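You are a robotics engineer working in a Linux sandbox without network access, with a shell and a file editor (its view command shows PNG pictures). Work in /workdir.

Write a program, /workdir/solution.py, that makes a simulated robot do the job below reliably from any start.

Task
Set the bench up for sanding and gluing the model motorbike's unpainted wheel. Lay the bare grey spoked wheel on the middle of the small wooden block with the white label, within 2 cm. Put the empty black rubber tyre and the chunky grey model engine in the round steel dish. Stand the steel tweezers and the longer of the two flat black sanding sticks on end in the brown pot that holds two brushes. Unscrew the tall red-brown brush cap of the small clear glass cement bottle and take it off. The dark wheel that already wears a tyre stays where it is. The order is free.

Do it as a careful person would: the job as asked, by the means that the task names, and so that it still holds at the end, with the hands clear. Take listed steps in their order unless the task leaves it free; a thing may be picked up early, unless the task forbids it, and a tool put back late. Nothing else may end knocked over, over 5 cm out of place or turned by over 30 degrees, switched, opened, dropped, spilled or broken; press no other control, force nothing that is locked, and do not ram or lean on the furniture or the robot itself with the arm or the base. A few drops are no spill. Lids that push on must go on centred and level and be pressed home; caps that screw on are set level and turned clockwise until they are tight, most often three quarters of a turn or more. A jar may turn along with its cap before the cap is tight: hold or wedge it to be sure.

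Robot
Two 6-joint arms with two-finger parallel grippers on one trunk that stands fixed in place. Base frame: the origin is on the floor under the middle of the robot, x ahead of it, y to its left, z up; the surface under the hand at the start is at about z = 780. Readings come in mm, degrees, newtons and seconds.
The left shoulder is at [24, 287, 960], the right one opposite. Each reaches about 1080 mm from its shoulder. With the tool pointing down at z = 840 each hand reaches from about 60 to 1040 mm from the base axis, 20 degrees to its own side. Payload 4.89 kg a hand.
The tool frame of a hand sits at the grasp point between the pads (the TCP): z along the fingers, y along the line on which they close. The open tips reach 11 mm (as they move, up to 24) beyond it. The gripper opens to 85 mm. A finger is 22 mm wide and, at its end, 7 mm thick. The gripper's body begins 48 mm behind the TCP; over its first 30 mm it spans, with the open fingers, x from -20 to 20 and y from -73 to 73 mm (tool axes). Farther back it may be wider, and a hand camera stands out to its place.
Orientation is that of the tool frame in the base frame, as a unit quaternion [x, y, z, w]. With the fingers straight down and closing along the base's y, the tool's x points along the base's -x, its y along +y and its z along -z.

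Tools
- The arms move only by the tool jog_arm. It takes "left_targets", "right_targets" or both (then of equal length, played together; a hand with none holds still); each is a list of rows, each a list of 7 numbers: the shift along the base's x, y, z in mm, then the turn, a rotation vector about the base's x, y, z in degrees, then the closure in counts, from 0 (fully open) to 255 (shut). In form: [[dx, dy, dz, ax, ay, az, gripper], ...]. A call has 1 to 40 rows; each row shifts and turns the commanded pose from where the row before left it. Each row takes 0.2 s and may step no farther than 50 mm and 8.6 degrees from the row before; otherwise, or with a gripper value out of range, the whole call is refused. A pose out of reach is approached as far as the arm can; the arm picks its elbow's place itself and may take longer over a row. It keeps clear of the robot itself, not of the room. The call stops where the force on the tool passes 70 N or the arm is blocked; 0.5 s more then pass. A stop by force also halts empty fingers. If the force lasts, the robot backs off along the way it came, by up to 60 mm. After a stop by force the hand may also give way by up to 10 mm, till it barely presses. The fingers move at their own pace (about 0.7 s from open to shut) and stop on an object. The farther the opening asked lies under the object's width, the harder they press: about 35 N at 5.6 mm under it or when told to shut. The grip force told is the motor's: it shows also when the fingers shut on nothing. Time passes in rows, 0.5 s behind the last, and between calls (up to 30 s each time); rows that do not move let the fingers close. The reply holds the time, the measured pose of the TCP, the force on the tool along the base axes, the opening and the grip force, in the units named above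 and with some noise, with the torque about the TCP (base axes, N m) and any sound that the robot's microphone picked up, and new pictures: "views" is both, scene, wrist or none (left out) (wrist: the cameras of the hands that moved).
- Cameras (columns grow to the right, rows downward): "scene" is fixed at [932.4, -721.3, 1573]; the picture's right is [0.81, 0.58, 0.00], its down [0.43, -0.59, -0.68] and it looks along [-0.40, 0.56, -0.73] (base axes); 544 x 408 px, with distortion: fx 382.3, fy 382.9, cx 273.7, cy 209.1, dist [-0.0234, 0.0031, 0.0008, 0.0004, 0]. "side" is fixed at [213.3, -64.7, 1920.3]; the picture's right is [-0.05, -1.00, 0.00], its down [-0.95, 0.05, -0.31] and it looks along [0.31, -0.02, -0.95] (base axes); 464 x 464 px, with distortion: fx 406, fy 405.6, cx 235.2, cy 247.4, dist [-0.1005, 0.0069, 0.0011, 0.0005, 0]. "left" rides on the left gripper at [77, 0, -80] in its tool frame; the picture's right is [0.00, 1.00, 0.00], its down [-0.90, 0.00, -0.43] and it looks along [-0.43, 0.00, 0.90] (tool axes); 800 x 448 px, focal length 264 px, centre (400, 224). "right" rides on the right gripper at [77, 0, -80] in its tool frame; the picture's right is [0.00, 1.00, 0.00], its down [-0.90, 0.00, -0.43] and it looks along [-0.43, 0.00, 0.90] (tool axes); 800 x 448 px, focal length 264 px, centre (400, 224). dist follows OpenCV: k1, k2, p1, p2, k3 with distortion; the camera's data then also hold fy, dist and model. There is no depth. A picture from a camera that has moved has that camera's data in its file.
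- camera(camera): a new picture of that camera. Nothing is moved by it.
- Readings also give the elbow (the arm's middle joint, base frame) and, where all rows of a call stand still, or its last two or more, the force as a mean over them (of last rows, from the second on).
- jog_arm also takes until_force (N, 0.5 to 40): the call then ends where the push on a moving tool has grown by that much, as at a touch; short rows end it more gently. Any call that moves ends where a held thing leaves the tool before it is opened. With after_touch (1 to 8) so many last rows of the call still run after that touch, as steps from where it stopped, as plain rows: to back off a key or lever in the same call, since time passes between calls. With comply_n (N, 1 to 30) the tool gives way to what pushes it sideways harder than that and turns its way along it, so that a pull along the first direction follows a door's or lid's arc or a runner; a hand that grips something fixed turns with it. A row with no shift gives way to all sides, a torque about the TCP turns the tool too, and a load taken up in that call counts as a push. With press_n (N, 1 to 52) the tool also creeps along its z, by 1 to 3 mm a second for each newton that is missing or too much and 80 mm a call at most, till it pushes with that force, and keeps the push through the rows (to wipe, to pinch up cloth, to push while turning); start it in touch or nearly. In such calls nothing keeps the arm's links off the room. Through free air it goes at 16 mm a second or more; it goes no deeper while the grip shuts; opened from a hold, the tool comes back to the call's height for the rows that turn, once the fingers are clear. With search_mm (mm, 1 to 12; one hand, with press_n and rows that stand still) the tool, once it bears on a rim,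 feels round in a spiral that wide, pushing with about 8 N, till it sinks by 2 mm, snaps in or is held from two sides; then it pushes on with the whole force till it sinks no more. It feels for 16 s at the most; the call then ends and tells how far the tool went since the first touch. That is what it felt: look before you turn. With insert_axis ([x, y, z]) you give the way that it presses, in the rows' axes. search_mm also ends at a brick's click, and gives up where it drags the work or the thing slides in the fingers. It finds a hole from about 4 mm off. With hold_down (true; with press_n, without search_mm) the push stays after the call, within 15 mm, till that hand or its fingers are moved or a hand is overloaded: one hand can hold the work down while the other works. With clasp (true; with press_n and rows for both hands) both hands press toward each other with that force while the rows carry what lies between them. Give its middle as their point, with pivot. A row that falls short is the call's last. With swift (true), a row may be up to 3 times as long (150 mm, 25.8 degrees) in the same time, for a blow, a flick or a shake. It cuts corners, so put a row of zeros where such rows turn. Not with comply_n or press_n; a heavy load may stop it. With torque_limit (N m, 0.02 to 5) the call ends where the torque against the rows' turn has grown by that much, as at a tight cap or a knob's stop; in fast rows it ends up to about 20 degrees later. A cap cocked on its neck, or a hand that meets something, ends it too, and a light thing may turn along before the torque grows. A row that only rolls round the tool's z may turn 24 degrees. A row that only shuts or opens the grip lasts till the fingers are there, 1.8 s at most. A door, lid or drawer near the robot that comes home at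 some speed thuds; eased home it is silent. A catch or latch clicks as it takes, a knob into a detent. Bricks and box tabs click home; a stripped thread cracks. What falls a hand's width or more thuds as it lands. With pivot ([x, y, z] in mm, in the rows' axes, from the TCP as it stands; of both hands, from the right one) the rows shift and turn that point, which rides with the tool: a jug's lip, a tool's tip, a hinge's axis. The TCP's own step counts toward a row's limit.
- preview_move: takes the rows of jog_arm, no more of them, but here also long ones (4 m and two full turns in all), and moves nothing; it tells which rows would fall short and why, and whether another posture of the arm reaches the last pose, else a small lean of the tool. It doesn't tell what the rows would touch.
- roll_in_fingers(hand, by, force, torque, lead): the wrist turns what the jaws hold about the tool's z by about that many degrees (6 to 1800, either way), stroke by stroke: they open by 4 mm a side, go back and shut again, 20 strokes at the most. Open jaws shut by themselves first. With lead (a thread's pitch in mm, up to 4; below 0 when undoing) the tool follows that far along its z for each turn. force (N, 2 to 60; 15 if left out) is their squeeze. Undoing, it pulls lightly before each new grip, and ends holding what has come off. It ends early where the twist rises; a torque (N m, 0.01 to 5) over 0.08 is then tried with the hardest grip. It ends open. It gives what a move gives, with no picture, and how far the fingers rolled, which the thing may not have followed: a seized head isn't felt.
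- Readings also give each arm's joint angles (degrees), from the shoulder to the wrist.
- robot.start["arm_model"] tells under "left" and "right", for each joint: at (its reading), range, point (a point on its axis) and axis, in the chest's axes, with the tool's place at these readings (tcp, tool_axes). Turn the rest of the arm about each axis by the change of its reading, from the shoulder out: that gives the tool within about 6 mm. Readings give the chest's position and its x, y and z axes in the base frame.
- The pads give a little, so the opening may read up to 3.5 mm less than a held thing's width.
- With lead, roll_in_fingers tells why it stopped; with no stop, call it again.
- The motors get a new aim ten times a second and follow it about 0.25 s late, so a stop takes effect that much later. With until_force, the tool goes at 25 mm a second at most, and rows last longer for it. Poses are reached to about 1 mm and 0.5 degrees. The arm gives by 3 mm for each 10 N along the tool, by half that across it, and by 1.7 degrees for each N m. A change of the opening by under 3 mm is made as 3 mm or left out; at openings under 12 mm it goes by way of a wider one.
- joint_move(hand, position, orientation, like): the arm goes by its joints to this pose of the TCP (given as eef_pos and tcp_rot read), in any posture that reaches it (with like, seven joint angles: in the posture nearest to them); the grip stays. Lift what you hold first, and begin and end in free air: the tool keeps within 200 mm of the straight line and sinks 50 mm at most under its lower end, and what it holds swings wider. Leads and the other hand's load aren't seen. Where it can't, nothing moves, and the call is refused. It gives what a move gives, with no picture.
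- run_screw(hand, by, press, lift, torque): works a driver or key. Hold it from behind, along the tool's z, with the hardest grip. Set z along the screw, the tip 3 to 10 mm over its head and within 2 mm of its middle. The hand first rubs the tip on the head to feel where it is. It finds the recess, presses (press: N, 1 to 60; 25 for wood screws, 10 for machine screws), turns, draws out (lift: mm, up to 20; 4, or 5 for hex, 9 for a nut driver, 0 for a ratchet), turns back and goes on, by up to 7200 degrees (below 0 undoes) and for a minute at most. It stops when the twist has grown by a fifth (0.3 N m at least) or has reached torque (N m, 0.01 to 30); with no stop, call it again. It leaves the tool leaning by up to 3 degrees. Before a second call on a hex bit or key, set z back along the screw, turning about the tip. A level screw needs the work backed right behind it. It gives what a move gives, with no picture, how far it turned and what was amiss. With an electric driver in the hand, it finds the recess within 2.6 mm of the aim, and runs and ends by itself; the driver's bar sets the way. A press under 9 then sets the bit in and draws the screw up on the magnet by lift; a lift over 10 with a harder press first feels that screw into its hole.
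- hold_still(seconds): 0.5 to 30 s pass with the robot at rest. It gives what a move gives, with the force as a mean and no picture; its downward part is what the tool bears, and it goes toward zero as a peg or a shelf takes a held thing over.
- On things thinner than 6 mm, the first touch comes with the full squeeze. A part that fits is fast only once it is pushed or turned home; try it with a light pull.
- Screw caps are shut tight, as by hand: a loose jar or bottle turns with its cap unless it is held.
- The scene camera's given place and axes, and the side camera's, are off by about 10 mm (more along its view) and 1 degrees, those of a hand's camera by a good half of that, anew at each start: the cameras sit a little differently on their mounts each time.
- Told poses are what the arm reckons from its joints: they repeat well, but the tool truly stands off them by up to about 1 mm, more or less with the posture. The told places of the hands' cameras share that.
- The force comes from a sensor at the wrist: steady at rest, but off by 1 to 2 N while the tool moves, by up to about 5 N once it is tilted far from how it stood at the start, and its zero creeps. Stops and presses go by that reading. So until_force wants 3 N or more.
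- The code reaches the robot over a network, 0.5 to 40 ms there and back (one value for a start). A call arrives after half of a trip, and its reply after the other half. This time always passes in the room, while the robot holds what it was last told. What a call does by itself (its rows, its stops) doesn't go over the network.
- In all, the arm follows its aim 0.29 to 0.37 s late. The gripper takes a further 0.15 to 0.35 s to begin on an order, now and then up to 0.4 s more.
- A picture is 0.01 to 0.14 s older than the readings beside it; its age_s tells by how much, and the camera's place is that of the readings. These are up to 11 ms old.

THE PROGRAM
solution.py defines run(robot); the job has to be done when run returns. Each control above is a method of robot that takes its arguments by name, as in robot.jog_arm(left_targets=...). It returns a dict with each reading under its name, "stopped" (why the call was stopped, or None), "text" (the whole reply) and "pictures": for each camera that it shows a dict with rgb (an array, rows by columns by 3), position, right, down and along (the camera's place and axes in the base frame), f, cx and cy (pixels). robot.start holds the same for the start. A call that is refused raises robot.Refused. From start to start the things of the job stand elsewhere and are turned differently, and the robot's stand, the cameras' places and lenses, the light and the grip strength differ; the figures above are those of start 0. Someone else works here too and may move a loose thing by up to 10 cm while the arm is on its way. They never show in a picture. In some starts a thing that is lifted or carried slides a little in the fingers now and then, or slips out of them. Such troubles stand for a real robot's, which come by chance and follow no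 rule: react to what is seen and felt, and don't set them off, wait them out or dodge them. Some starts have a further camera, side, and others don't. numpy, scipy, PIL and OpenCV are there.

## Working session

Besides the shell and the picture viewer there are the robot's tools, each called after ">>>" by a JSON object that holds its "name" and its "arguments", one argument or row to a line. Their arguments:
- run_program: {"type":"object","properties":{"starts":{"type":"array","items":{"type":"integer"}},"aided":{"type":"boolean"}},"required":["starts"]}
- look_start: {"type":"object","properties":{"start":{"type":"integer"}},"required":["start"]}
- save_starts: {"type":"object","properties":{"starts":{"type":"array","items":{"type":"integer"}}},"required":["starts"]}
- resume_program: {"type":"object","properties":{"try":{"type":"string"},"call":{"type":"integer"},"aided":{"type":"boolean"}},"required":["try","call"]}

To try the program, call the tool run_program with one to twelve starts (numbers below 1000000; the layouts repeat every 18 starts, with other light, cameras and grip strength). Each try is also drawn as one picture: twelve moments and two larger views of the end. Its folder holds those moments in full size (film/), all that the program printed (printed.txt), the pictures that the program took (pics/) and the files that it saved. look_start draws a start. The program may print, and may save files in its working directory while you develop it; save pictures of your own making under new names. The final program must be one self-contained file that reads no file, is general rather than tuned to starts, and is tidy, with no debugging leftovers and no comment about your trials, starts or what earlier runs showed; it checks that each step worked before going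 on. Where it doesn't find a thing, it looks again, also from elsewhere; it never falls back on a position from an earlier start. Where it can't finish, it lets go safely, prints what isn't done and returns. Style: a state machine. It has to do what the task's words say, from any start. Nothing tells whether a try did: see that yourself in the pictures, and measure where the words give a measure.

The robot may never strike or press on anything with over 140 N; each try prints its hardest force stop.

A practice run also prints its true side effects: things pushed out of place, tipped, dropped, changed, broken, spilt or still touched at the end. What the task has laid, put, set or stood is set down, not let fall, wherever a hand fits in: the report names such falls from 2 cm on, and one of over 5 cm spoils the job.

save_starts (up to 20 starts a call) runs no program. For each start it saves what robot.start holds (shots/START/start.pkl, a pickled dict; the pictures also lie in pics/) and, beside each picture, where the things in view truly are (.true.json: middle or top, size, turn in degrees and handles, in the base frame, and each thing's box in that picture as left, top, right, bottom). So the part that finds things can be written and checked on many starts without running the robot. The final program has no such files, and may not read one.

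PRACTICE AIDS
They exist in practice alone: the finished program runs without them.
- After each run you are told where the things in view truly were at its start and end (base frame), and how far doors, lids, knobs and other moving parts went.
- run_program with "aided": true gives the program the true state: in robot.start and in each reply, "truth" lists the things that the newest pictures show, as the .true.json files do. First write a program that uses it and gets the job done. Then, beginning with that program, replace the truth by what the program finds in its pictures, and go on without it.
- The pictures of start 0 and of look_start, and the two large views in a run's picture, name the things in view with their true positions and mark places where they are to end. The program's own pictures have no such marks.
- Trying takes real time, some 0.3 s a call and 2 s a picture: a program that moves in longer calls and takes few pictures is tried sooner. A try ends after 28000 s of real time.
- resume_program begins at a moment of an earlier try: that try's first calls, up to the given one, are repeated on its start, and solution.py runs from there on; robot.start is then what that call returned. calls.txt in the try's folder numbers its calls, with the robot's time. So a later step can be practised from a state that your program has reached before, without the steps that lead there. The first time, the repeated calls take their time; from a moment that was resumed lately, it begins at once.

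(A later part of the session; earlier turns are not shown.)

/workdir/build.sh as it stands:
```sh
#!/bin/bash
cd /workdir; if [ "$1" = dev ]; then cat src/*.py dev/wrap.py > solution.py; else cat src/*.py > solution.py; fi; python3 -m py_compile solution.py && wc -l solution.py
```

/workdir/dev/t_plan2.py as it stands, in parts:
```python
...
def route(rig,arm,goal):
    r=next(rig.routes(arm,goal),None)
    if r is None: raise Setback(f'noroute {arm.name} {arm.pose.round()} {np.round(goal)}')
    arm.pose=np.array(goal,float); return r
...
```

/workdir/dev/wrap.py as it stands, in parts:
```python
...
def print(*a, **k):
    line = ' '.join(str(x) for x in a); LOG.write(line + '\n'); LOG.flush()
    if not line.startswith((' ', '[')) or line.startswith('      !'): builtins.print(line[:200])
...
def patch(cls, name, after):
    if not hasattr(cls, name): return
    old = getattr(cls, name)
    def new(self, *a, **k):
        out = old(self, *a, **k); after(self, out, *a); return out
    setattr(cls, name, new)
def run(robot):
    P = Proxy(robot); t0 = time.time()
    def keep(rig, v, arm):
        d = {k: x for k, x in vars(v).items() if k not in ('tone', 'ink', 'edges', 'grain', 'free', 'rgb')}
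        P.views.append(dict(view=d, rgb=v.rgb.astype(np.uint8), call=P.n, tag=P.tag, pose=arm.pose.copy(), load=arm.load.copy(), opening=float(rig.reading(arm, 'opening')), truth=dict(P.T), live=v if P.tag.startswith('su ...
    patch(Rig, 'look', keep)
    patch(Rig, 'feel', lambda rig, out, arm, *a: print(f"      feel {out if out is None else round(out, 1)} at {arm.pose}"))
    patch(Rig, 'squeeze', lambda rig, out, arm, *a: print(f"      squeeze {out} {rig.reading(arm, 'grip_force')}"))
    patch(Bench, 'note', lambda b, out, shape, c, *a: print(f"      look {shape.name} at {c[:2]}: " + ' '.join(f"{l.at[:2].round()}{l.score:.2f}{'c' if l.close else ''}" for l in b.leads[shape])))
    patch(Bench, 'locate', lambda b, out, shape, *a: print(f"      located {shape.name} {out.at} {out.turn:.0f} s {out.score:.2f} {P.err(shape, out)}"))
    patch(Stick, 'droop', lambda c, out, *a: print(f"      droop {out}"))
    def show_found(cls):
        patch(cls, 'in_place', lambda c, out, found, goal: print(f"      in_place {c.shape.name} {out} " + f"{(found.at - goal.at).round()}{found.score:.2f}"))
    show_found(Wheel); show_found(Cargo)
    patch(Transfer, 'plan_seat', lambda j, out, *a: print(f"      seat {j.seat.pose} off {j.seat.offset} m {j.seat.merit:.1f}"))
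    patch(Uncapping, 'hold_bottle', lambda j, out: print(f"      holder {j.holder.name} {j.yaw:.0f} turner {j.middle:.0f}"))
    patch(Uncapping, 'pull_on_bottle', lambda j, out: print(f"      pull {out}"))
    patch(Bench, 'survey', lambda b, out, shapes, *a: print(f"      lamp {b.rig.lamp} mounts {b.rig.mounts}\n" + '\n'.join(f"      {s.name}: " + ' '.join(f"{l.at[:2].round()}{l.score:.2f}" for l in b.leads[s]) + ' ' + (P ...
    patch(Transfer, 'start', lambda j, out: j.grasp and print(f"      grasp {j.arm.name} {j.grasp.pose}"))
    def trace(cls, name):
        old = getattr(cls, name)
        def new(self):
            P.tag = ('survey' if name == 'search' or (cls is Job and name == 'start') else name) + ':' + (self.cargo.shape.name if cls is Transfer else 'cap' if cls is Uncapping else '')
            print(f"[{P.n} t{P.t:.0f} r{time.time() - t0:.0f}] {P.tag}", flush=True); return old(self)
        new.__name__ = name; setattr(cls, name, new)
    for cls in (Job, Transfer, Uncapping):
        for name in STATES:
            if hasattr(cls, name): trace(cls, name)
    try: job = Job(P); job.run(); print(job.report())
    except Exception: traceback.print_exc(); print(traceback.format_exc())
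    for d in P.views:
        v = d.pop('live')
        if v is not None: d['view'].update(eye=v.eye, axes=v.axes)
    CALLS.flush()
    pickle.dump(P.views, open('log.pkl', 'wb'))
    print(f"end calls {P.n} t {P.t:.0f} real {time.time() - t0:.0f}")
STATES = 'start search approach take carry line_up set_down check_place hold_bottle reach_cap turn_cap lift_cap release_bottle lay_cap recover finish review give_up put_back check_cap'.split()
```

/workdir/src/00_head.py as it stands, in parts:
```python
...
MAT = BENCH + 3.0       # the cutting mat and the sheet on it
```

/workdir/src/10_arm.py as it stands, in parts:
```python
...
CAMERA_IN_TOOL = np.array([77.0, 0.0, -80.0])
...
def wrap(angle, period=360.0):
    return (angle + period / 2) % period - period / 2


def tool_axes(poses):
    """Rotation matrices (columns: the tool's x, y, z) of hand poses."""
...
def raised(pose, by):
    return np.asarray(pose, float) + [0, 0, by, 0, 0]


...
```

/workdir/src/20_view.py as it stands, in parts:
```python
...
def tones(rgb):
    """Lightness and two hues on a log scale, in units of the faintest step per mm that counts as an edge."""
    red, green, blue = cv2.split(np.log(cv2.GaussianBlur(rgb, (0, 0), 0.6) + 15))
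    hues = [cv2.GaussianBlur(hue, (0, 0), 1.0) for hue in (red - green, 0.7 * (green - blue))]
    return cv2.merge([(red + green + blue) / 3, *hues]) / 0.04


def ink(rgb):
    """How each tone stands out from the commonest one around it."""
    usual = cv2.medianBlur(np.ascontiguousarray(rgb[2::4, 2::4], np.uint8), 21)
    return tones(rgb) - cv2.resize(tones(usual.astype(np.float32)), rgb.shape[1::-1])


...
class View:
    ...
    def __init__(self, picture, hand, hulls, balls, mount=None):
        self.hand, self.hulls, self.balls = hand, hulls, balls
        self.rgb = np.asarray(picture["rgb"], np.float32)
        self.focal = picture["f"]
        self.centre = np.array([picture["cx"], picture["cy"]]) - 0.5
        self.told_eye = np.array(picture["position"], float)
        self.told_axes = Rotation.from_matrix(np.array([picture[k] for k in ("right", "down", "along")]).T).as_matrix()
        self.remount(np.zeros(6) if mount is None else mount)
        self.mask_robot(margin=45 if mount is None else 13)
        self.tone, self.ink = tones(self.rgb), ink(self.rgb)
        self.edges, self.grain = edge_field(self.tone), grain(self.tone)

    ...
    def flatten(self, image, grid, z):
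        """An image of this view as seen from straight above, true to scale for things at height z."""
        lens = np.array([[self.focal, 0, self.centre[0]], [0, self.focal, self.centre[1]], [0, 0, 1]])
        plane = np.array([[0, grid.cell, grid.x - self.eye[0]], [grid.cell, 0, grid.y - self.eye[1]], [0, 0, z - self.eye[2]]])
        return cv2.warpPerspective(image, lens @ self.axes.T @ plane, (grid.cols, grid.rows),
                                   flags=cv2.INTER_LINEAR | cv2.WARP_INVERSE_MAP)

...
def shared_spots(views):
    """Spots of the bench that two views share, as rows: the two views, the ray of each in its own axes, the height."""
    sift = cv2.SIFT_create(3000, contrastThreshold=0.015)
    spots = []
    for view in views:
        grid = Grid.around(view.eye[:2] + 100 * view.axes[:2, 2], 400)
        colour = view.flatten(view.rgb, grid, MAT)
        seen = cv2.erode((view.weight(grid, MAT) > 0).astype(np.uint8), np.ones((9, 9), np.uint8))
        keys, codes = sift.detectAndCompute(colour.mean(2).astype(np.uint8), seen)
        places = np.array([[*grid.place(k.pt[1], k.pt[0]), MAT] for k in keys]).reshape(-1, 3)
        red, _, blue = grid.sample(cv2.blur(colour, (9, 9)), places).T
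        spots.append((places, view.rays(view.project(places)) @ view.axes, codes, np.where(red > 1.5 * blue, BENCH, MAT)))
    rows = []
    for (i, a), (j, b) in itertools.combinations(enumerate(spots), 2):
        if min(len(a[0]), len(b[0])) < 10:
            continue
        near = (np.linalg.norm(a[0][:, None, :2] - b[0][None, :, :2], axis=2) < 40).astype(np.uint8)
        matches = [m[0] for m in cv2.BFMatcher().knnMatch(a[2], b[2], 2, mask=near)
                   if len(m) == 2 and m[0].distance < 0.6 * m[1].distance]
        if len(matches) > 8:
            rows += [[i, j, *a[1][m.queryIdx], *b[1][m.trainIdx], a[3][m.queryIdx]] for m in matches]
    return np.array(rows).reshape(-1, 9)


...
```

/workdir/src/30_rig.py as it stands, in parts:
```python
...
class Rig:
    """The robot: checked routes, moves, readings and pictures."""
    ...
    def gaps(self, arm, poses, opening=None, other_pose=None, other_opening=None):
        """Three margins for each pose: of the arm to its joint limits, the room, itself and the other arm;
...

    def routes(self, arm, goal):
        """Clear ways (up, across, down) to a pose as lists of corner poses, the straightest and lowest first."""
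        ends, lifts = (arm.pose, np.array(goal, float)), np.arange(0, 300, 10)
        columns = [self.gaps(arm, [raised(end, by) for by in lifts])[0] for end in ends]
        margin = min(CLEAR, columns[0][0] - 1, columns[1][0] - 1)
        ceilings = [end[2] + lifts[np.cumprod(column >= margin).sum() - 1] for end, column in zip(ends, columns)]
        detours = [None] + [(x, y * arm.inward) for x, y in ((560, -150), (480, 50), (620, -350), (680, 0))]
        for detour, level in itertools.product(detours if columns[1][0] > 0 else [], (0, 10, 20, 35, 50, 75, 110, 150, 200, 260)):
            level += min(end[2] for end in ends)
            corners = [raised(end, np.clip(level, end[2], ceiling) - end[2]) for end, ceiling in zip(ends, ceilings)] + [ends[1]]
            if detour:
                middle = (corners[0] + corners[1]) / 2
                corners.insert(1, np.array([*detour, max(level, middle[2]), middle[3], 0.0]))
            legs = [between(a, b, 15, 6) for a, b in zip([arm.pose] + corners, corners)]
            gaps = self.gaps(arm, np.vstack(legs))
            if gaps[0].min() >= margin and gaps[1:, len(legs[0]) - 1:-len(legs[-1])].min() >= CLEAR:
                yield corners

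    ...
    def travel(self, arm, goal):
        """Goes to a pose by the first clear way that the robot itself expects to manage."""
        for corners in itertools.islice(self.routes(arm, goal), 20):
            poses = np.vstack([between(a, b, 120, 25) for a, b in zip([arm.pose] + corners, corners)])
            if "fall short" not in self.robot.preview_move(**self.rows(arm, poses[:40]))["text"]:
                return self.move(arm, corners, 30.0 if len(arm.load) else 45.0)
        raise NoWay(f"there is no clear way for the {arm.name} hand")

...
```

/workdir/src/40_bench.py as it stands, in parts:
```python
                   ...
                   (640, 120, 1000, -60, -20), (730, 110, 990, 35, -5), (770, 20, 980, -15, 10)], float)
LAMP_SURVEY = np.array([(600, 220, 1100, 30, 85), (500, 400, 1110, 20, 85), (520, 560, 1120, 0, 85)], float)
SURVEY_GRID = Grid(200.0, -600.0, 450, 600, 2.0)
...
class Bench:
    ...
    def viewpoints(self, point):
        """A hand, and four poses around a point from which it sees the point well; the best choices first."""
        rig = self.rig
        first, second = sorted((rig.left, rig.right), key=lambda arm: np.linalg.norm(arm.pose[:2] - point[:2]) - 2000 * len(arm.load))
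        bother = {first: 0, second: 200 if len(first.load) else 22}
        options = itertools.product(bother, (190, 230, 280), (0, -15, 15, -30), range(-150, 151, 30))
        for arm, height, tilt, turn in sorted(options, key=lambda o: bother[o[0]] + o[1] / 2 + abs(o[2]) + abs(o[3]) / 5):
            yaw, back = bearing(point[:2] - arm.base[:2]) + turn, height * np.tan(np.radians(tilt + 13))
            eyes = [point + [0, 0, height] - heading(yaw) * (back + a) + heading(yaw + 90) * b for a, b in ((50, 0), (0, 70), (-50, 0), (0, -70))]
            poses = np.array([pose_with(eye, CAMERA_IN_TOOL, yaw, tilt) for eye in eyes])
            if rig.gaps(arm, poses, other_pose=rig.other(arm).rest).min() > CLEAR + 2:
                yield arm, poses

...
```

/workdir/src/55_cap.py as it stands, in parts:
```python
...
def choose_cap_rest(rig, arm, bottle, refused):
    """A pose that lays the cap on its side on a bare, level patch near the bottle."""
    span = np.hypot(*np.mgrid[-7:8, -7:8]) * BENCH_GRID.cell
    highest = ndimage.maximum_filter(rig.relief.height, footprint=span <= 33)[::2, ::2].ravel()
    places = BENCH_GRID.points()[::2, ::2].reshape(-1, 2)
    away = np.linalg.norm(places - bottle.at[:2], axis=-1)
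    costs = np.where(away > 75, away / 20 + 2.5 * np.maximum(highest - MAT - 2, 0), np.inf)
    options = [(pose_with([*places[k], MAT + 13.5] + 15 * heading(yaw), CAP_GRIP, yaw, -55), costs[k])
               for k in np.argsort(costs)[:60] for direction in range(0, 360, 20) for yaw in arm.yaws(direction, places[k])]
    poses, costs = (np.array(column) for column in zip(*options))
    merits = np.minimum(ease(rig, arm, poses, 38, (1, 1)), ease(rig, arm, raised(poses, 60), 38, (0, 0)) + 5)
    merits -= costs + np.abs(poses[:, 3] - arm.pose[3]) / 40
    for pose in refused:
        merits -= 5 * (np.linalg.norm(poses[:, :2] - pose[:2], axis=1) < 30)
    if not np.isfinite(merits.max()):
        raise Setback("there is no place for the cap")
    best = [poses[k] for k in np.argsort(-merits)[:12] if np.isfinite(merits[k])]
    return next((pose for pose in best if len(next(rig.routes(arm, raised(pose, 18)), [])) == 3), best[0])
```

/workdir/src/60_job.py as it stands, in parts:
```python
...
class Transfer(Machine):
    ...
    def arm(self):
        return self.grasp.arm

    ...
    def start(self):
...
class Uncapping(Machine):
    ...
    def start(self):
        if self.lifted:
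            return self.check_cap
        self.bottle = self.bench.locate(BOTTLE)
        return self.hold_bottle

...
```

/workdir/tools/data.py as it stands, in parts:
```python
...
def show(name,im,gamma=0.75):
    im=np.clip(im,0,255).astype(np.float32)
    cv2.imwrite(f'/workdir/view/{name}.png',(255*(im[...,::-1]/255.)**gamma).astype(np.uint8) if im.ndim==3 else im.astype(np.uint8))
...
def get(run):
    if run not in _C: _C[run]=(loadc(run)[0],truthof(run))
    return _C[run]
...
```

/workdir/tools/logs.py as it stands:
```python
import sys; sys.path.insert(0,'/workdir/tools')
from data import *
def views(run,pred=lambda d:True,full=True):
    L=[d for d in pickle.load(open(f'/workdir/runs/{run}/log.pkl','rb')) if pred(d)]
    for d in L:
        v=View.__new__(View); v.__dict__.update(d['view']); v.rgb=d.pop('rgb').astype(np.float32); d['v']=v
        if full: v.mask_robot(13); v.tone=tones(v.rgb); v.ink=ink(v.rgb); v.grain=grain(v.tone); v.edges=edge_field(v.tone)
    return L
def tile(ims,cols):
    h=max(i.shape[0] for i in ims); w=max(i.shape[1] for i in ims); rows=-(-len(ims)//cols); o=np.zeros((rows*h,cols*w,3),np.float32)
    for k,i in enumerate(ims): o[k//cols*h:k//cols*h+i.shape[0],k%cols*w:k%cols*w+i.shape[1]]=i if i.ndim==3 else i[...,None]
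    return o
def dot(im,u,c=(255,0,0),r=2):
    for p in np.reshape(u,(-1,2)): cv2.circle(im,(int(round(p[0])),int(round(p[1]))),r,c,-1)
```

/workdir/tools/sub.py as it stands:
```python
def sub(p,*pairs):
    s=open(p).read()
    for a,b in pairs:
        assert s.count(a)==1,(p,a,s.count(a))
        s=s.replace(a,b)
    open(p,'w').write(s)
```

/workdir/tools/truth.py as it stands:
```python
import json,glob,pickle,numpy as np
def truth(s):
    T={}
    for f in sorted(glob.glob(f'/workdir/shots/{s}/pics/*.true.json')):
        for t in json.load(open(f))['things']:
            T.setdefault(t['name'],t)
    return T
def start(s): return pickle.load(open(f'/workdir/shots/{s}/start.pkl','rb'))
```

```bash
cd /workdir && cat > dev/t_lamp2.py <<'E'
import sys; sys.path.insert(0,'tools')
from data import *
class Fake:
    def __init__(s,k): s.start=start(k)
rig=Rig(Fake(0)); rig.right.pose=rig.right.rest; L=rig.left
lamps=np.array([(x,y,1153) for x in (700,850) for y in (400,600)],float); n=np.array([0.05,-.75,-.6])
for tilt in (75,85):
 for x,y in ((700,100),(660,60),(640,120),(600,220),(520,260),(480,300),(440,260),(430,320)):
  o=[]
  for z in (1030,1060,1090):
    best=None
    for yaw in range(-60,91,10):
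        p=np.array([x,y,z,yaw,tilt],float); g=rig.gaps(L,p).min()
        if g<8: continue
        A=tool_axes(p); eye=p[:3]+A@CAMERA_IN_TOOL; C=A@np.array([[0,1,0],[-.9,0,-.43],[-.43,0,.9]]).T; l=(lamps-eye)@C; u=l[:,:2]/l[:,2:]*264+[400,224]
        c=np.abs(u[:,0]-400).max(); d=eye-lamps; vis=(d@n/np.linalg.norm(d,axis=1)).min()
        if l[:,2].min()>0 and (best is None or c<best[0]): best=(round(c),yaw,round(g),round(u[:,1].min()),round(u[:,1].max()),round(vis,2))
    o.append(str(best).replace('np.float64',''))
  print(tilt,x,y,*o)
E
python3 dev/t_lamp2.py
```

```text
75 700 100 (420, 20, 27, 284, 382, (0.77)) (428, 20, 27, 267, 351, (0.75)) (436, 20, 27, 249, 319, (0.72))
75 660 60 (69, 80, 11, 244, 277, (0.82)) (70, 80, 11, 233, 261, (0.8)) (71, 80, 10, 222, 244, (0.78))
75 640 120 (96, 80, 9, 250, 291, (0.8)) (98, 80, 9, 238, 272, (0.77)) (99, 80, 9, 226, 254, (0.75))
75 600 220 (185, 30, 16, 265, 332, (0.59)) (187, 30, 16, 250, 308, (0.56)) (190, 30, 16, 236, 283, (0.53))
75 520 260 (121, 30, 16, 257, 310, (0.46)) (122, 30, 16, 244, 289, (0.44)) (124, 30, 16, 230, 267, (0.41))
75 480 300 (86, 30, 20, 255, 305, (0.38)) (87, 30, 21, 242, 285, (0.35)) (88, 30, 22, 229, 264, (0.32))
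75 440 260 (127, 20, 15, 251, 289, (0.38)) (128, 20, 16, 239, 271, (0.35)) (129, 20, 18, 226, 252, (0.32))
75 430 320 (71, 30, 12, 251, 294, (0.32)) (72, 30, 14, 239, 275, (0.29)) (72, 30, 15, 226, 256, (0.26))
85 700 100 None (308, 30, 10, 218, 290, (0.78)) (317, 30, 12, 203, 265, (0.76))
85 660 60 None (378, 20, 9, 221, 288, (0.74)) (389, 20, 19, 205, 263, (0.72))
85 640 120 None (248, 30, 10, 211, 269, (0.71)) (255, 30, 10, 197, 247, (0.68))
85 600 220 None (186, 30, 9, 214, 276, (0.58)) (191, 30, 18, 199, 253, (0.55))
85 520 260 None (168, 20, 9, 210, 260, (0.43)) (125, 30, 13, 193, 235, (0.42))
85 480 300 None (128, 20, 9, 207, 251, (0.35)) (89, 30, 14, 191, 231, (0.34))
85 440 260 None (128, 20, 9, 201, 237, (0.37)) (131, 20, 18, 188, 218, (0.34))
85 430 320 None (97, 20, 9, 202, 239, (0.29)) (74, 30, 10, 188, 223, (0.28))
```

```bash
cd /workdir && python3 - <<'E'
import sys; sys.path.insert(0,'tools')
from sub import sub
sub('src/40_bench.py',("[(600, 220, 1100, 30, 85), (500, 400, 1110, 20, 85), (520, 560, 1120, 0, 85)]","[(640, 120, 1090, 30, 85), (600, 220, 1100, 30, 85), (480, 300, 1090, 30, 85)]"),
("options = itertools.product(bother, (190, 230, 280), (0, -15, 15, -30), range(-150, 151, 30))","options = itertools.product(bother, (190, 230, 160, 280), (0, -15, 15, -30, -42), range(-180, 181, 20))"),
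("bother[o[0]] + o[1] / 2 + abs(o[2])","bother[o[0]] + abs(o[1] - 190) / 2 + abs(o[2])"))
sub('src/20_view.py',('''        self.rgb = np.asarray(picture["rgb"], np.float32)''','''        self.rgb = np.asarray(picture["rgb"], np.uint8)'''),
("cv2.GaussianBlur(rgb, (0, 0), 0.6) + 15","cv2.GaussianBlur(np.float32(rgb), (0, 0), 0.6) + 15"),
("np.ascontiguousarray(rgb[2::4, 2::4], np.uint8), 21)","np.ascontiguousarray(rgb[2::4, 2::4], np.uint8), 21)"),
("tones(usual.astype(np.float32))","tones(usual)"),
("colour = view.flatten(view.rgb, grid, MAT)","colour = view.flatten(np.float32(view.rgb), grid, MAT)"))
sub('dev/wrap.py',("""        P.views.append(dict(view=d, rgb=v.rgb.astype(np.uint8),""","""        P.views.append(dict(view=d, rgb=v.rgb,"""),
("truth=dict(P.T), live=v if P.tag.startswith('survey') else None))","truth=dict(P.T))); v.log = d"),
("""    for d in P.views:
        v = d.pop('live')
        if v is not None: d['view'].update(eye=v.eye, axes=v.axes)
""",""),
("    patch(Rig, 'look', keep)\n","    patch(Rig, 'look', keep)\n    patch(View, 'remount', lambda v, *a: hasattr(v, 'log') and v.log.update(eye=v.eye, axes=v.axes))\n"),
("""print(f"end calls {P.n} t {P.t:.0f} real {time.time() - t0:.0f}")""","""import resource; print(f"end calls {P.n} t {P.t:.0f} real {time.time() - t0:.0f} rss {resource.getrusage(0).ru_maxrss // 1024}")"""),
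("""lamp {b.rig.lamp} mounts""","""lamp {b.rig.lamp} true {P.T.get('lamp head', {}).get('centre')} mounts"""))
E
grep -n "rgb" src/*.py; sed 's/rig.lamp=np.array.*$/pass/' dev/t_plan2.py > /tmp/t_plan3.py; timeout 560 python3 /tmp/t_plan3.py 0 0 | cut -c1-220
```

```text
src/20_view.py:56:def tones(rgb):
src/20_view.py:58:    red, green, blue = cv2.split(np.log(cv2.GaussianBlur(np.float32(rgb), (0, 0), 0.6) + 15))
src/20_view.py:63:def ink(rgb):
src/20_view.py:65:    usual = cv2.medianBlur(np.ascontiguousarray(rgb[2::4, 2::4], np.uint8), 21)
src/20_view.py:66:    return tones(rgb) - cv2.resize(tones(usual), rgb.shape[1::-1])
src/20_view.py:92:        self.rgb = np.asarray(picture["rgb"], np.uint8)
src/20_view.py:99:        self.tone, self.ink = tones(self.rgb), ink(self.rgb)
src/20_view.py:108:        height, width = self.rgb.shape[:2]
src/20_view.py:154:        colour = view.flatten(np.float32(view.rgb), grid, MAT)
src/40_bench.py:20:        light = view.rgb.mean(2)
0 l t0 22/31 | r t0 20/10 | l t15 34/4 | l t-30 39/29 o22 | r t-30 21/0 o22 | hold l 110/60 -3 17 | [-93. -22.] 14s
1 l t0 23/31 | l t0 28/10 | r t0 27/3 | l t-30 26/29 o22 | r t-30 19/2 o22 | hold r -60/-60 1 28 | [-43.  75.] 10s
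2 l t15 23/32 | r t0 22/10 | l t28 20/2 | l t-20 16/10 o22 | l t-30 18/30 o22 | FAIL noroute left [ 804.   66.  923. -166.  -15.] [858.  69. 835. 110. -60.] 10s
3 l t0 29/21 | l t0 44/10 | r t15 28/4 | r t-20 9/19 o22 | r t-30 21/1 o22 | hold r -70/-70 1 23 | [-53.  65.]D 13s
4 l t0 5/31 | r t15 30/11 | r t28 24/2 | r t-20 14/10 o22 | l t-30 30/12 o22 | hold r -70/-70 1 19 | [-65.  31.] 10s
5 l t0 28/31 | r t0 48/10 | r t15 17/4 | l t-30 16/3 o22 | l t-40 16/26D o22 | hold r -70/-70 1 21 | [-68.  57.] 13s
6 l t0 23/31 | l t0 47/10 | l t15 37/4 | r t-30 21/29 o22 | r t-30 20/30 o22 | hold r -70/-70 1 23 | [-53.  65.]D 9s
7 l t0 12/31 | l t0 20/10 | r t0 24/3 | r t-30 17/29 o22 | r t-40 6/3 o22 | hold r -60/-60 1 28 | [-43.  75.] 13s
8 l t0 49/31 | r t0 40/10 | l t0 29/3 | l t-30 21/2 o22 | r t-40 5/26 o22 | hold l 115/65 -3 7 | [-93. -12.] 10s
9 l t0 20/31 | r t15 36/11 | l t28 31/2 | l t-30 23/1 o22 | l t-30 24/12 o22 | hold r -70/-70 1 19 | [-65.  31.] 13s
10 r t0 18/31 | l t0 50/10 | l t-15 37/4 | l t-30 16/29 o22 | r t-30 21/3 o22 | hold r -70/-70 1 23 | [-53.  65.]D 13s
11 l t0 15/31 | r t0 32/10 | r t15 31/4 | l t-30 27/3 o22 | l t-30 12/20D o22 | hold r -60/-60 1 26 | [-63.  45.] 13s
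12 l t-15 30/32 | r t0 32/10 | l t28 28/2 | l t-40 17/26D o22 | l t-40 19/7D o22 | hold r -110/-70 -3 22 | [-75.  21.]D 16s
13 l t28 21/30 | r t28 34/9 | l t28 32/2 | l t-30 18/29 o22 | l t-40 18/8 o22 | FAIL noroute left [ 829.   58.  912. -165.  -30.] [913.  71. 835. 105. -60.] 16s
14 l t0 11/29 | r t0 30/10 | r t15 20/4 | r t-30 26/2 o22 | l t-40 21/26 o22 | hold r -60/-60 1 26 | [-63.  45.] 13s
15 l t-15 21/32 | r t0 50/10 | r t28 22/2 | l t-20 7/17 o22 | r t-30 13/2 o22 | hold l 100/80 -3 21 | [-65.  85.] 14s
16 l t0 16/27 | l t0 26/10 | l t15 16/4 | l t-30 8/3 o22 | l t-30 24/30 o22 | hold r -60/-60 1 24 | [-88.  37.] 12s
17 l t0 21/31 | r t0 25/10 | l t-15 23/4 | l t-30 20/29 o22 | r t-30 21/2 o22 | hold l 100/80 -3 23 | [-65.  85.] 13s
```

```bash
cd /workdir && python3 - <<'E'
import sys; sys.path.insert(0,'tools')
from sub import sub
sub('src/30_rig.py',('''    def routes(self, arm, goal):
        """Clear ways (up, across, down) to a pose as lists of corner poses, the straightest and lowest first."""
        ends, lifts = (arm.pose, np.array(goal, float)), np.arange(0, 300, 10)''','''    def routes(self, arm, start, goal):
        """Clear ways (up, across, down) between two poses as lists of corner poses, the straightest and lowest first."""
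        ends, lifts = (start, np.array(goal, float)), np.arange(0, 300, 10)'''),
("for a, b in zip([arm.pose] + corners, corners)]\n            gaps","for a, b in zip([start] + corners, corners)]\n            gaps"),
('''        for corners in itertools.islice(self.routes(arm, goal), 20):
''','''        by_rest = (out + back for back in itertools.islice(self.routes(arm, arm.rest, goal), 3)
                   for out in itertools.islice(self.routes(arm, arm.pose, arm.rest), 3))
        for corners in itertools.chain(itertools.islice(self.routes(arm, arm.pose, goal), 15), by_rest):
'''))
sub('src/55_cap.py',("rig.routes(arm, raised(pose, 18))","rig.routes(arm, arm.pose, raised(pose, 18))"))
sub('dev/t_plan2.py',("rig.routes(arm,goal)","rig.routes(arm,arm.pose,goal)"))
E
./build.sh dev
```

```text
1808 solution.py
```

>>> {"name": "run_program", "arguments": {
  "starts": [101,103,106],
  "aided": true
}}

```text
start 101: the program ran to its end; ended at 675 s after 530 calls; force stops 0; side effects: none; picture: runs/020_start101/film.png
truly, at the start (base frame, mm): grey spoked wheel middle [696.0, -25.0, 791.0], turned 0.0 degrees; wooden display base middle [360.0, 302.0, 789.0], turned 25.0 degrees; black rubber tyre middle [737.0, 222.0, 790.0]; dish top [247.0, 92.0, 794.0], turned 38.0 degrees; grey model engine middle [496.0, 19.0, 793.0], turned -124.0 degrees; steel tweezers middle [661.0, 66.0, 788.0], turned 75.0 degrees; brush pot middle [399.0, -375.0, 822.0], turned -51.0 degrees; broad sanding stick middle [752.0, -200.0, 785.0], turned -154.0 degrees; glass cement bottle middle [779.0, -88.0, 806.0], turned -94.0 degrees; right mouse button middle [606.0, -185.0, 810.0], turned to -0.0 degrees (shut 0.0, open 2.0); left mouse button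 middle [603.0, -150.0, 810.0], turned to -0.0 degrees (shut 0.0, open 2.0); timer dial middle [525.0, -285.0, 828.0], turned to 0.0 degrees (shut 0.0, open 355.0); scroll wheel middle [612.0, -167.0, 802.0], turned to 0.0 degrees (shut 0.0, open 360.0); black computer mouse middle [580.0, -169.0, 801.0], turned -87.0 degrees; nipper handle middle [709.0, -169.0, 787.0], turned to -0.0 degrees (shut 0.0, open 18.0); brown brush cap middle [779.0, -88.0, 817.0], turned -94.0 degrees
truly, at the end (base frame, mm): grey spoked wheel middle [359.0, 302.0, 803.0], turned 25.0 degrees; wooden display base middle [360.0, 302.0, 789.0], turned 25.0 degrees; black rubber tyre middle [258.0, 87.0, 814.0]; dish top [253.0, 88.0, 794.0], turned 40.0 degrees; grey model engine middle [232.0, 97.0, 807.0], turned -104.0 degrees; steel tweezers middle [376.0, -392.0, 840.0], turned 76.0 degrees; brush pot middle [399.0, -375.0, 822.0], turned -51.0 degrees; broad sanding stick middle [421.0, -355.0, 855.0], turned 40.0 degrees; glass cement bottle middle [780.0, -88.0, 806.0], turned -95.0 degrees; wooden stirrer middle [507.0, 655.0, 781.0], turned -88.0 degrees; yellow paint brush middle [542.0, 640.0, 782.0], turned -96.0 degrees; tweezer leg middle [381.0, -396.0, 848.0], turned to -0.0 degrees (shut 0.0, open 6.0); white paint brush middle [401.0, -394.0, 848.0], turned 39.0 degrees; pencil middle [550.0, -525.0, 784.0], turned -2.0 degrees; green paint brush middle [418.0, -381.0, 848.0], turned 39.0 degrees; magnifying glass middle [600.0, -650.0, 789.0], turned -20.0 degrees
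truly, parts that move: right mouse button turns from 0 (shut) to 2 (open) degrees: -0 at the start, -0 to -0 on the way, -0 at the end; left mouse button turns from 0 (shut) to 2 (open) degrees: -0 at the start, -0 to -0 on the way, -0 at the end; timer dial turns from 0 (shut) to 355 (open) degrees: 0 at the start, 0 to 0 on the way, 0 at the end; scroll wheel turns from 0 (shut) to 360 (open) degrees: 0 at the start, 0 to 0 on the way, 0 at the end; nipper handle turns from 0 (shut) to 18 (open) degrees: -0 at the start, -0 to -0 on the way, -0 at the end; lamp head turns from -25 (shut) to 45 (open) degrees: 0 at the start, 0 to 0 on the way, 0 at the end; tweezer leg turns from 0 (shut) to 6 (open) degrees: -0 at the start, -0 to 2.1 on the way, -0 at the end; turntable switch turns from 0 (shut) to 24 (open) degrees: -0 at the start, -0 to -0 on the way, -0 at the end
      ! call 262: stopped in row 10 (left hand): the held thing left the tool; the commanded pose is now the measured one
      ! call 262: ['heard: thud']
carry: the left hand was stopped: stopped in row 10 (left hand): the held thing left the tool; the commanded pose is now the measured one
      ! call 350: stopped in row 4 (left hand): the held thing left the tool; the commanded pose is now the measured one
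carry: the left hand was stopped: stopped in row 4 (left hand): the held thing left the tool; the commanded pose is now the measured one
The job is done.
end calls 530 t 675 real 1290 rss 582

start 103: the program ran to its end; ended at 576 s after 463 calls; force stops 0; side effects: none; picture: runs/020_start103/film.png
truly, at the start (base frame, mm): grey spoked wheel middle [871.0, 200.0, 791.0], turned -82.0 degrees; wooden display base middle [545.0, 427.0, 789.0], turned 20.0 degrees; black rubber tyre middle [886.0, 322.0, 790.0]; dish top [399.0, 127.0, 794.0], turned -51.0 degrees; grey model engine middle [783.0, 216.0, 796.0], turned 26.0 degrees; steel tweezers middle [745.0, 107.0, 788.0], turned 117.0 degrees; brush pot middle [377.0, -154.0, 822.0], turned -167.0 degrees; broad sanding stick middle [902.0, -100.0, 785.0], turned -154.0 degrees; glass cement bottle middle [929.0, 12.0, 806.0], turned -94.0 degrees; timer dial middle [675.0, -185.0, 828.0], turned to 0.0 degrees (shut 0.0, open 355.0); green paint brush middle [363.0, -168.0, 848.0], turned -77.0 degrees; white paint brush middle [358.0, -147.0, 848.0], turned -77.0 degrees; kitchen timer middle [675.0, -185.0, 797.0], turned -90.0 degrees; right mouse button middle [756.0, -85.0, 810.0], turned to -0.0 degrees (shut 0.0, open 2.0); black computer mouse middle [730.0, -69.0, 801.0], turned -87.0 degrees; left mouse button middle [753.0, -50.0, 810.0], turned to -0.0 degrees (shut 0.0, open 2.0)
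truly, at the end (base frame, mm): grey spoked wheel middle [546.0, 427.0, 803.0], turned -63.0 degrees; wooden display base middle [545.0, 427.0, 789.0], turned 20.0 degrees; black rubber tyre middle [411.0, -91.0, 787.0]; dish top [398.0, 122.0, 794.0], turned -52.0 degrees; grey model engine middle [412.0, 135.0, 807.0], turned -40.0 degrees; steel tweezers middle [367.0, -127.0, 840.0], turned -80.0 degrees; brush pot middle [377.0, -154.0, 822.0], turned -167.0 degrees; broad sanding stick middle [385.0, -182.0, 855.0], turned -79.0 degrees; glass cement bottle middle [929.0, 12.0, 806.0], turned -94.0 degrees; wooden stirrer middle [657.0, 755.0, 781.0], turned -88.0 degrees
truly, parts that move: timer dial turns from 0 (shut) to 355 (open) degrees: 0 at the start, 0 to 0 on the way, 0 at the end; right mouse button turns from 0 (shut) to 2 (open) degrees: -0 at the start, -0 to -0 on the way, -0 at the end; left mouse button turns from 0 (shut) to 2 (open) degrees: -0 at the start, -0 to -0 on the way, -0 at the end; lamp head turns from -25 (shut) to 45 (open) degrees: 0 at the start, 0 to 0 on the way, 0 at the end; tweezer leg turns from 0 (shut) to 6 (open) degrees: -0 at the start, -0 to 0.2 on the way, -0 at the end; scroll wheel turns from 0 (shut) to 360 (open) degrees: 0 at the start, 0 to 0 on the way, 0 at the end; nipper handle turns from 0 (shut) to 18 (open) degrees: -0 at the start, -0 to -0 on the way, -0 at the end; turntable switch turns from 0 (shut) to 24 (open) degrees: -0 at the start, -0 to -0 on the way, -0 at the end
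      ! call 99: stopped in row 5 (left hand): the held thing left the tool; the commanded pose is now the measured one
set_down: the left hand was stopped: stopped in row 5 (left hand): the held thing left the tool; the commanded pose is now the measured one
The job is done.
end calls 463 t 576 real 1160 rss 565

start 106: the program ran to its end; ended at 555 s after 447 calls; force stops 0; side effects: none; picture: runs/020_start106/film.png
truly, at the start (base frame, mm): grey spoked wheel middle [632.0, 57.0, 791.0], turned 113.0 degrees; wooden display base middle [389.0, 463.0, 789.0], turned -171.0 degrees; black rubber tyre middle [736.0, 272.0, 790.0]; dish top [384.0, 179.0, 794.0], turned 88.0 degrees; grey model engine middle [642.0, 135.0, 796.0], turned -177.0 degrees; steel tweezers middle [661.0, 177.0, 788.0], turned 1.0 degrees; brush pot middle [227.0, -139.0, 822.0], turned 136.0 degrees; broad sanding stick middle [752.0, -150.0, 785.0], turned -154.0 degrees; glass cement bottle middle [779.0, -38.0, 806.0], turned -94.0 degrees; narrow sprue middle [648.0, 357.0, 787.0], turned -90.0 degrees; timer dial middle [525.0, -235.0, 828.0], turned to 0.0 degrees (shut 0.0, open 355.0); left mouse button middle [603.0, -100.0, 810.0], turned to -0.0 degrees (shut 0.0, open 2.0); right mouse button middle [606.0, -135.0, 810.0], turned to -0.0 degrees (shut 0.0, open 2.0); black computer mouse middle [580.0, -119.0, 801.0], turned -87.0 degrees; scroll wheel middle [612.0, -117.0, 802.0], turned to 0.0 degrees (shut 0.0, open 360.0); tweezer leg middle [653.0, 171.0, 788.0], turned to -0.0 degrees (shut 0.0, open 6.0)
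truly, at the end (base frame, mm): grey spoked wheel middle [388.0, 463.0, 803.0], turned 136.0 degrees; wooden display base middle [389.0, 463.0, 789.0], turned -171.0 degrees; black rubber tyre middle [382.0, 172.0, 815.0]; dish top [379.0, 174.0, 794.0], turned 90.0 degrees; grey model engine middle [390.0, 192.0, 807.0], turned 150.0 degrees; steel tweezers middle [247.0, -118.0, 840.0], turned -160.0 degrees; brush pot middle [227.0, -140.0, 822.0], turned 136.0 degrees; broad sanding stick middle [210.0, -164.0, 855.0], turned -130.0 degrees; glass cement bottle middle [778.0, -39.0, 806.0], turned -95.0 degrees; wooden stirrer middle [507.0, 705.0, 781.0], turned -88.0 degrees; yellow paint brush middle [542.0, 691.0, 782.0], turned -96.0 degrees; blue paint brush middle [581.0, 715.0, 783.0], turned -85.0 degrees; lamp head middle [690.0, 568.0, 1173.0], turned to 0.0 degrees (shut -25.0, open 45.0); red paint brush middle [616.0, 705.0, 782.0], turned -92.0 degrees; magnifying glass middle [600.0, -600.0, 789.0], turned -20.0 degrees; pencil middle [550.0, -475.0, 784.0], turned -2.0 degrees
truly, parts that move: timer dial turns from 0 (shut) to 355 (open) degrees: 0 at the start, 0 to 0 on the way, 0 at the end; left mouse button turns from 0 (shut) to 2 (open) degrees: -0 at the start, -0 to -0 on the way, -0 at the end; right mouse button turns from 0 (shut) to 2 (open) degrees: -0 at the start, -0 to -0 on the way, -0 at the end; scroll wheel turns from 0 (shut) to 360 (open) degrees: 0 at the start, 0 to 0 on the way, 0 at the end; tweezer leg turns from 0 (shut) to 6 (open) degrees: -0 at the start, -0 to -0 on the way, -0 at the end; lamp head turns from -25 (shut) to 45 (open) degrees: 0 at the start, 0 to 0 on the way, 0 at the end; nipper handle turns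 from 0 (shut) to 18 (open) degrees: -0 at the start, -0 to -0 on the way, -0 at the end
The job is done.
end calls 447 t 555 real 1107 rss 563
```

```bash
cd /workdir && grep -h "lamp" runs/020*/log.txt | cut -c1-80; grep -n -A32 "carry:wheel" runs/020_start103/log.txt | cut -c1-170 | head -34;  grep -n -A45 "take:tyre" runs/020_start103/log.txt | cut -c1-170; grep -n "rubber tyre" runs/020_start103/log.txt
```

```text
      lamp [ 684.5  519.6 1167.1] true [690.0, 518.0, 1173.0] mounts {'left': ar
      lamp [ 836.7  618.1 1163.9] true [840.0, 618.0, 1173.0] mounts {'left': ar
      lamp [ 684.3  571.3 1167.2] true [690.0, 568.0, 1173.0] mounts {'left': ar
23:[93 t129 r244] carry:wheel
24-      located wooden block [545.8 427.2 780.5] 20 s 0.78 err [0.8 0.2] turn 0
25-      seat [545.8 427.2 818.1  -0.    0. ] off [0. 0. 0.] m 11.1
26-      ~95 grey spoked wheel [871. 200. 805.] -> [576. 427. 821.] yaw -82.0->-65.0
27-      ~98 grey spoked wheel [576. 427. 822.] -> [545. 428. 822.] yaw -65.0->-64.0
28-[98 t136 r259] line_up:wheel
29-[98 t136 r259] set_down:wheel
30-      ~99 grey spoked wheel [545. 428. 822.] -> [546. 429. 806.] yaw -64.0->-63.0
31-      ! call 99: stopped in row 5 (left hand): the held thing left the tool; the commanded pose is now the measured one
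32-set_down: the left hand was stopped: stopped in row 5 (left hand): the held thing left the tool; the commanded pose is now the measured one
33-[99 t138 r262] recover:wheel
34-      ~100 grey spoked wheel [546. 429. 806.] -> [546. 427. 803.] yaw -63.0->-63.0
35-[101 t140 r265] start:wheel
36-[101 t140 r265] check_place:wheel
37-      look wooden block at [545.8 427.2]: [676. 427.]0.50 [546. 557.]0.50 [416. 427.]0.50 [546. 297.]0.50 [546. 427.]0.78c
38-      located wooden block [545.5 426.9 781.1] 21 s 0.78 err [ 0.5 -0.1] turn 1
39-      in_place wheel True [ 1.  0. 16.]0.78
40-[113 t146 r281] start:engine
41-      look steel dish at [400.6 126.6]: [400. 127.]0.65c
42-      located steel dish [399.6 127.1 781.4] 0 s 0.65 err [0.6 0.1] turn 0
43-      look engine at [790.4 222.2]: [925. 103.]0.33 [790. 222.]0.56c
44-      located engine [789.5 221.6 783.5] 28 s 0.56 err [0.6 1.3] turn 2
45-      grasp left [789.5 221.6 815.3  27.5   0. ]
46-[137 t165 r317] approach:engine
47-[143 t172 r325] take:engine
48-      feel 10.5 at [789.3 222.  805.6  27.4   0. ]
49-      squeeze 26.3 19.5
50-      ~150 grey model engine [783. 216. 796.] -> [783. 216. 811.] yaw 27.0->27.0
51-[150 t184 r348] carry:engine
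52-      located steel dish [399.6 127.1 781.4] 0 s 0.65 err [0.6 0.1] turn 0
53-      seat [411.8 136.2 827.2 -30.    0. ] off [ 7.  12.1  0. ] m 10.2
54-      ~152 grey model engine [783. 216. 811.] -> [417. 115. 843.] yaw 27.0->-30.0
55-      ~155 grey model engine [417. 115. 843.] -> [403. 139. 841.] yaw -30.0->-30.0
70:[188 t221 r410] take:tyre
71-      feel 9.9 at [865.9 305.4 807.3 -49.9  -0.3]
72-      squeeze 8.1 18.2
73-      ~194 black rubber tyre [885. 321. 792.] -> [885. 322. 807.] yaw None->None
74-[194 t229 r441] carry:tyre
75-      located steel dish [400.5 127.6 781.4] 0 s 0.64 err [1.5 0.6] turn 0
76-      seat [387.3 104.7 820.9 -30.    0. ] off [-0.3 -0.4  0. ] m 10.7
77-      ~196 black rubber tyre [885. 322. 807.] -> [438. 133. 850.] yaw None->None
78-      ~199 black rubber tyre [438. 133. 850.] -> [399. 126. 853.] yaw None->None
79-[199 t236 r466] line_up:tyre
80-[199 t236 r466] set_down:tyre
81-      ~200 black rubber tyre [399. 126. 853.] -> [395. 122. 815.] yaw None->None
82-      feel 10.7 at [385.9 104.  822.5 -30.    0.1]
83-      ~201 black rubber tyre [395. 122. 815.] -> [398. 124. 814.] yaw None->None
84-      ~201 grey model engine [405. 140. 807.] -> [413. 139. 807.] yaw -31.0->-39.0
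85-      ~202 black rubber tyre [398. 124. 814.] -> [395. 123. 821.] yaw None->None
86-      ~203 black rubber tyre [395. 123. 821.] -> [398. 128. 821.] yaw None->None
87-      ~203 grey model engine [413. 139. 807.] -> [412. 135. 807.] yaw -39.0->-40.0
88-      ~203 steel parts dish [399. 126. 801.] -> [398. 122. 801.] yaw -51.0->-52.0
89-      ~204 black rubber tyre [398. 128. 821.] -> [399. 129. 860.] yaw None->None
90-[204 t245 r503] check_place:tyre
91-      ~206 black rubber tyre [399. 129. 860.] -> [402. 159. 915.] yaw None->None
92-      ~209 black rubber tyre [402. 159. 916.] -> [485. 180. 916.] yaw None->None
93-      ~212 black rubber tyre [485. 180. 916.] -> [477.  94. 916.] yaw None->None
94-      ~215 black rubber tyre [477.  94. 916.] -> [394.  73. 916.] yaw None->None
95-      look steel dish at [400.5 127.6]: [530. 128.]0.40 [400. 258.]0.40 [270. 128.]0.40 [400.  -2.]0.40 [398. 123.]0.55c
96-      located steel dish [398.  122.7 782. ] 0 s 0.55 err [0.  0.7] turn 0
97-      in_place tyre True [22. 10. 11.]0.21
98-[216 t252 r533] start:tweezers
99-      ~218 black rubber tyre [394.  73. 916.] -> [ 379. -126.  950.] yaw None->None
100-      ~221 black rubber tyre [ 379. -125.  950.] -> [ 464. -135.  950.] yaw None->None
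101-      ~224 black rubber tyre [ 466. -133.  948.] -> [ 427. -213.  950.] yaw None->None
102-      ~227 black rubber tyre [ 428. -211.  949.] -> [ 344. -201.  949.] yaw None->None
103-      look brush pot at [ 376.5 -153.2]: [ 377. -155.]0.44c
104-      located brush pot [ 377.5 -154.5  779.6] -167 s 0.44 err [ 0.5 -0.5] turn -0
105-      ~230 black rubber tyre [ 342. -202.  950.] -> [411. -91. 787.] yaw None->None
106-      look tweezers at [748. 108.]: [789. 390.]0.54 [ 837. -176.]0.46 [568. 361.]0.44 [748. 108.]0.68c
107-      located tweezers [748.4 108.  783.5] 116 s 0.68 err [1.6 0.1] turn -1
108-      grasp left [767.3  68.7 810.8 -64.3 -30. ]
109-[240 t270 r583] approach:tweezers
110-[246 t276 r590] take:tweezers
111-      feel 10.1 at [768.2  69.6 810.1 -64.4 -30. ]
112-      squeeze 3.7 39.6
113-      ~252 steel tweezers [745. 107. 788.] -> [745. 107. 803.] yaw 116.0->116.0
114-[252 t285 r611] carry:tweezers
115-      located brush pot [ 377.5 -154.5  779.6] -167 s 0.44 err [ 0.5 -0.5] turn -0
73:      ~194 black rubber tyre [885. 321. 792.] -> [885. 322. 807.] yaw None->None
77:      ~196 black rubber tyre [885. 322. 807.] -> [438. 133. 850.] yaw None->None
78:      ~199 black rubber tyre [438. 133. 850.] -> [399. 126. 853.] yaw None->None
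81:      ~200 black rubber tyre [399. 126. 853.] -> [395. 122. 815.] yaw None->None
83:      ~201 black rubber tyre [395. 122. 815.] -> [398. 124. 814.] yaw None->None
85:      ~202 black rubber tyre [398. 124. 814.] -> [395. 123. 821.] yaw None->None
86:      ~203 black rubber tyre [395. 123. 821.] -> [398. 128. 821.] yaw None->None
89:      ~204 black rubber tyre [398. 128. 821.] -> [399. 129. 860.] yaw None->None
91:      ~206 black rubber tyre [399. 129. 860.] -> [402. 159. 915.] yaw None->None
92:      ~209 black rubber tyre [402. 159. 916.] -> [485. 180. 916.] yaw None->None
93:      ~212 black rubber tyre [485. 180. 916.] -> [477.  94. 916.] yaw None->None
94:      ~215 black rubber tyre [477.  94. 916.] -> [394.  73. 916.] yaw None->None
99:      ~218 black rubber tyre [394.  73. 916.] -> [ 379. -126.  950.] yaw None->None
100:      ~221 black rubber tyre [ 379. -125.  950.] -> [ 464. -135.  950.] yaw None->None
101:      ~224 black rubber tyre [ 466. -133.  948.] -> [ 427. -213.  950.] yaw None->None
102:      ~227 black rubber tyre [ 428. -211.  949.] -> [ 344. -201.  949.] yaw None->None
105:      ~230 black rubber tyre [ 342. -202.  950.] -> [411. -91. 787.] yaw None->None
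```

```bash
cd /workdir && cat > dev/v_tag.py <<'E'
import sys; sys.path.insert(0,'tools')
from logs import *
run,lo,hi=sys.argv[1],int(sys.argv[2]),int(sys.argv[3]); k=float(sys.argv[4]) if len(sys.argv)>4 else .5; ims=[]
for d in views(run,lambda d:lo<=d['call']<=hi,False):
    im=cv2.resize(d['v'].rgb,None,fx=k,fy=k,interpolation=cv2.INTER_AREA); cv2.putText(im,f"{d['call']} {d['tag']}",(2,12),0,.45,(255,0,0),1); ims.append(im)
show('a',tile(ims,int(1600//(800*k))),0.7)
E
python3 dev/v_tag.py 020_start103 225 290
```

```text
(no output)
```

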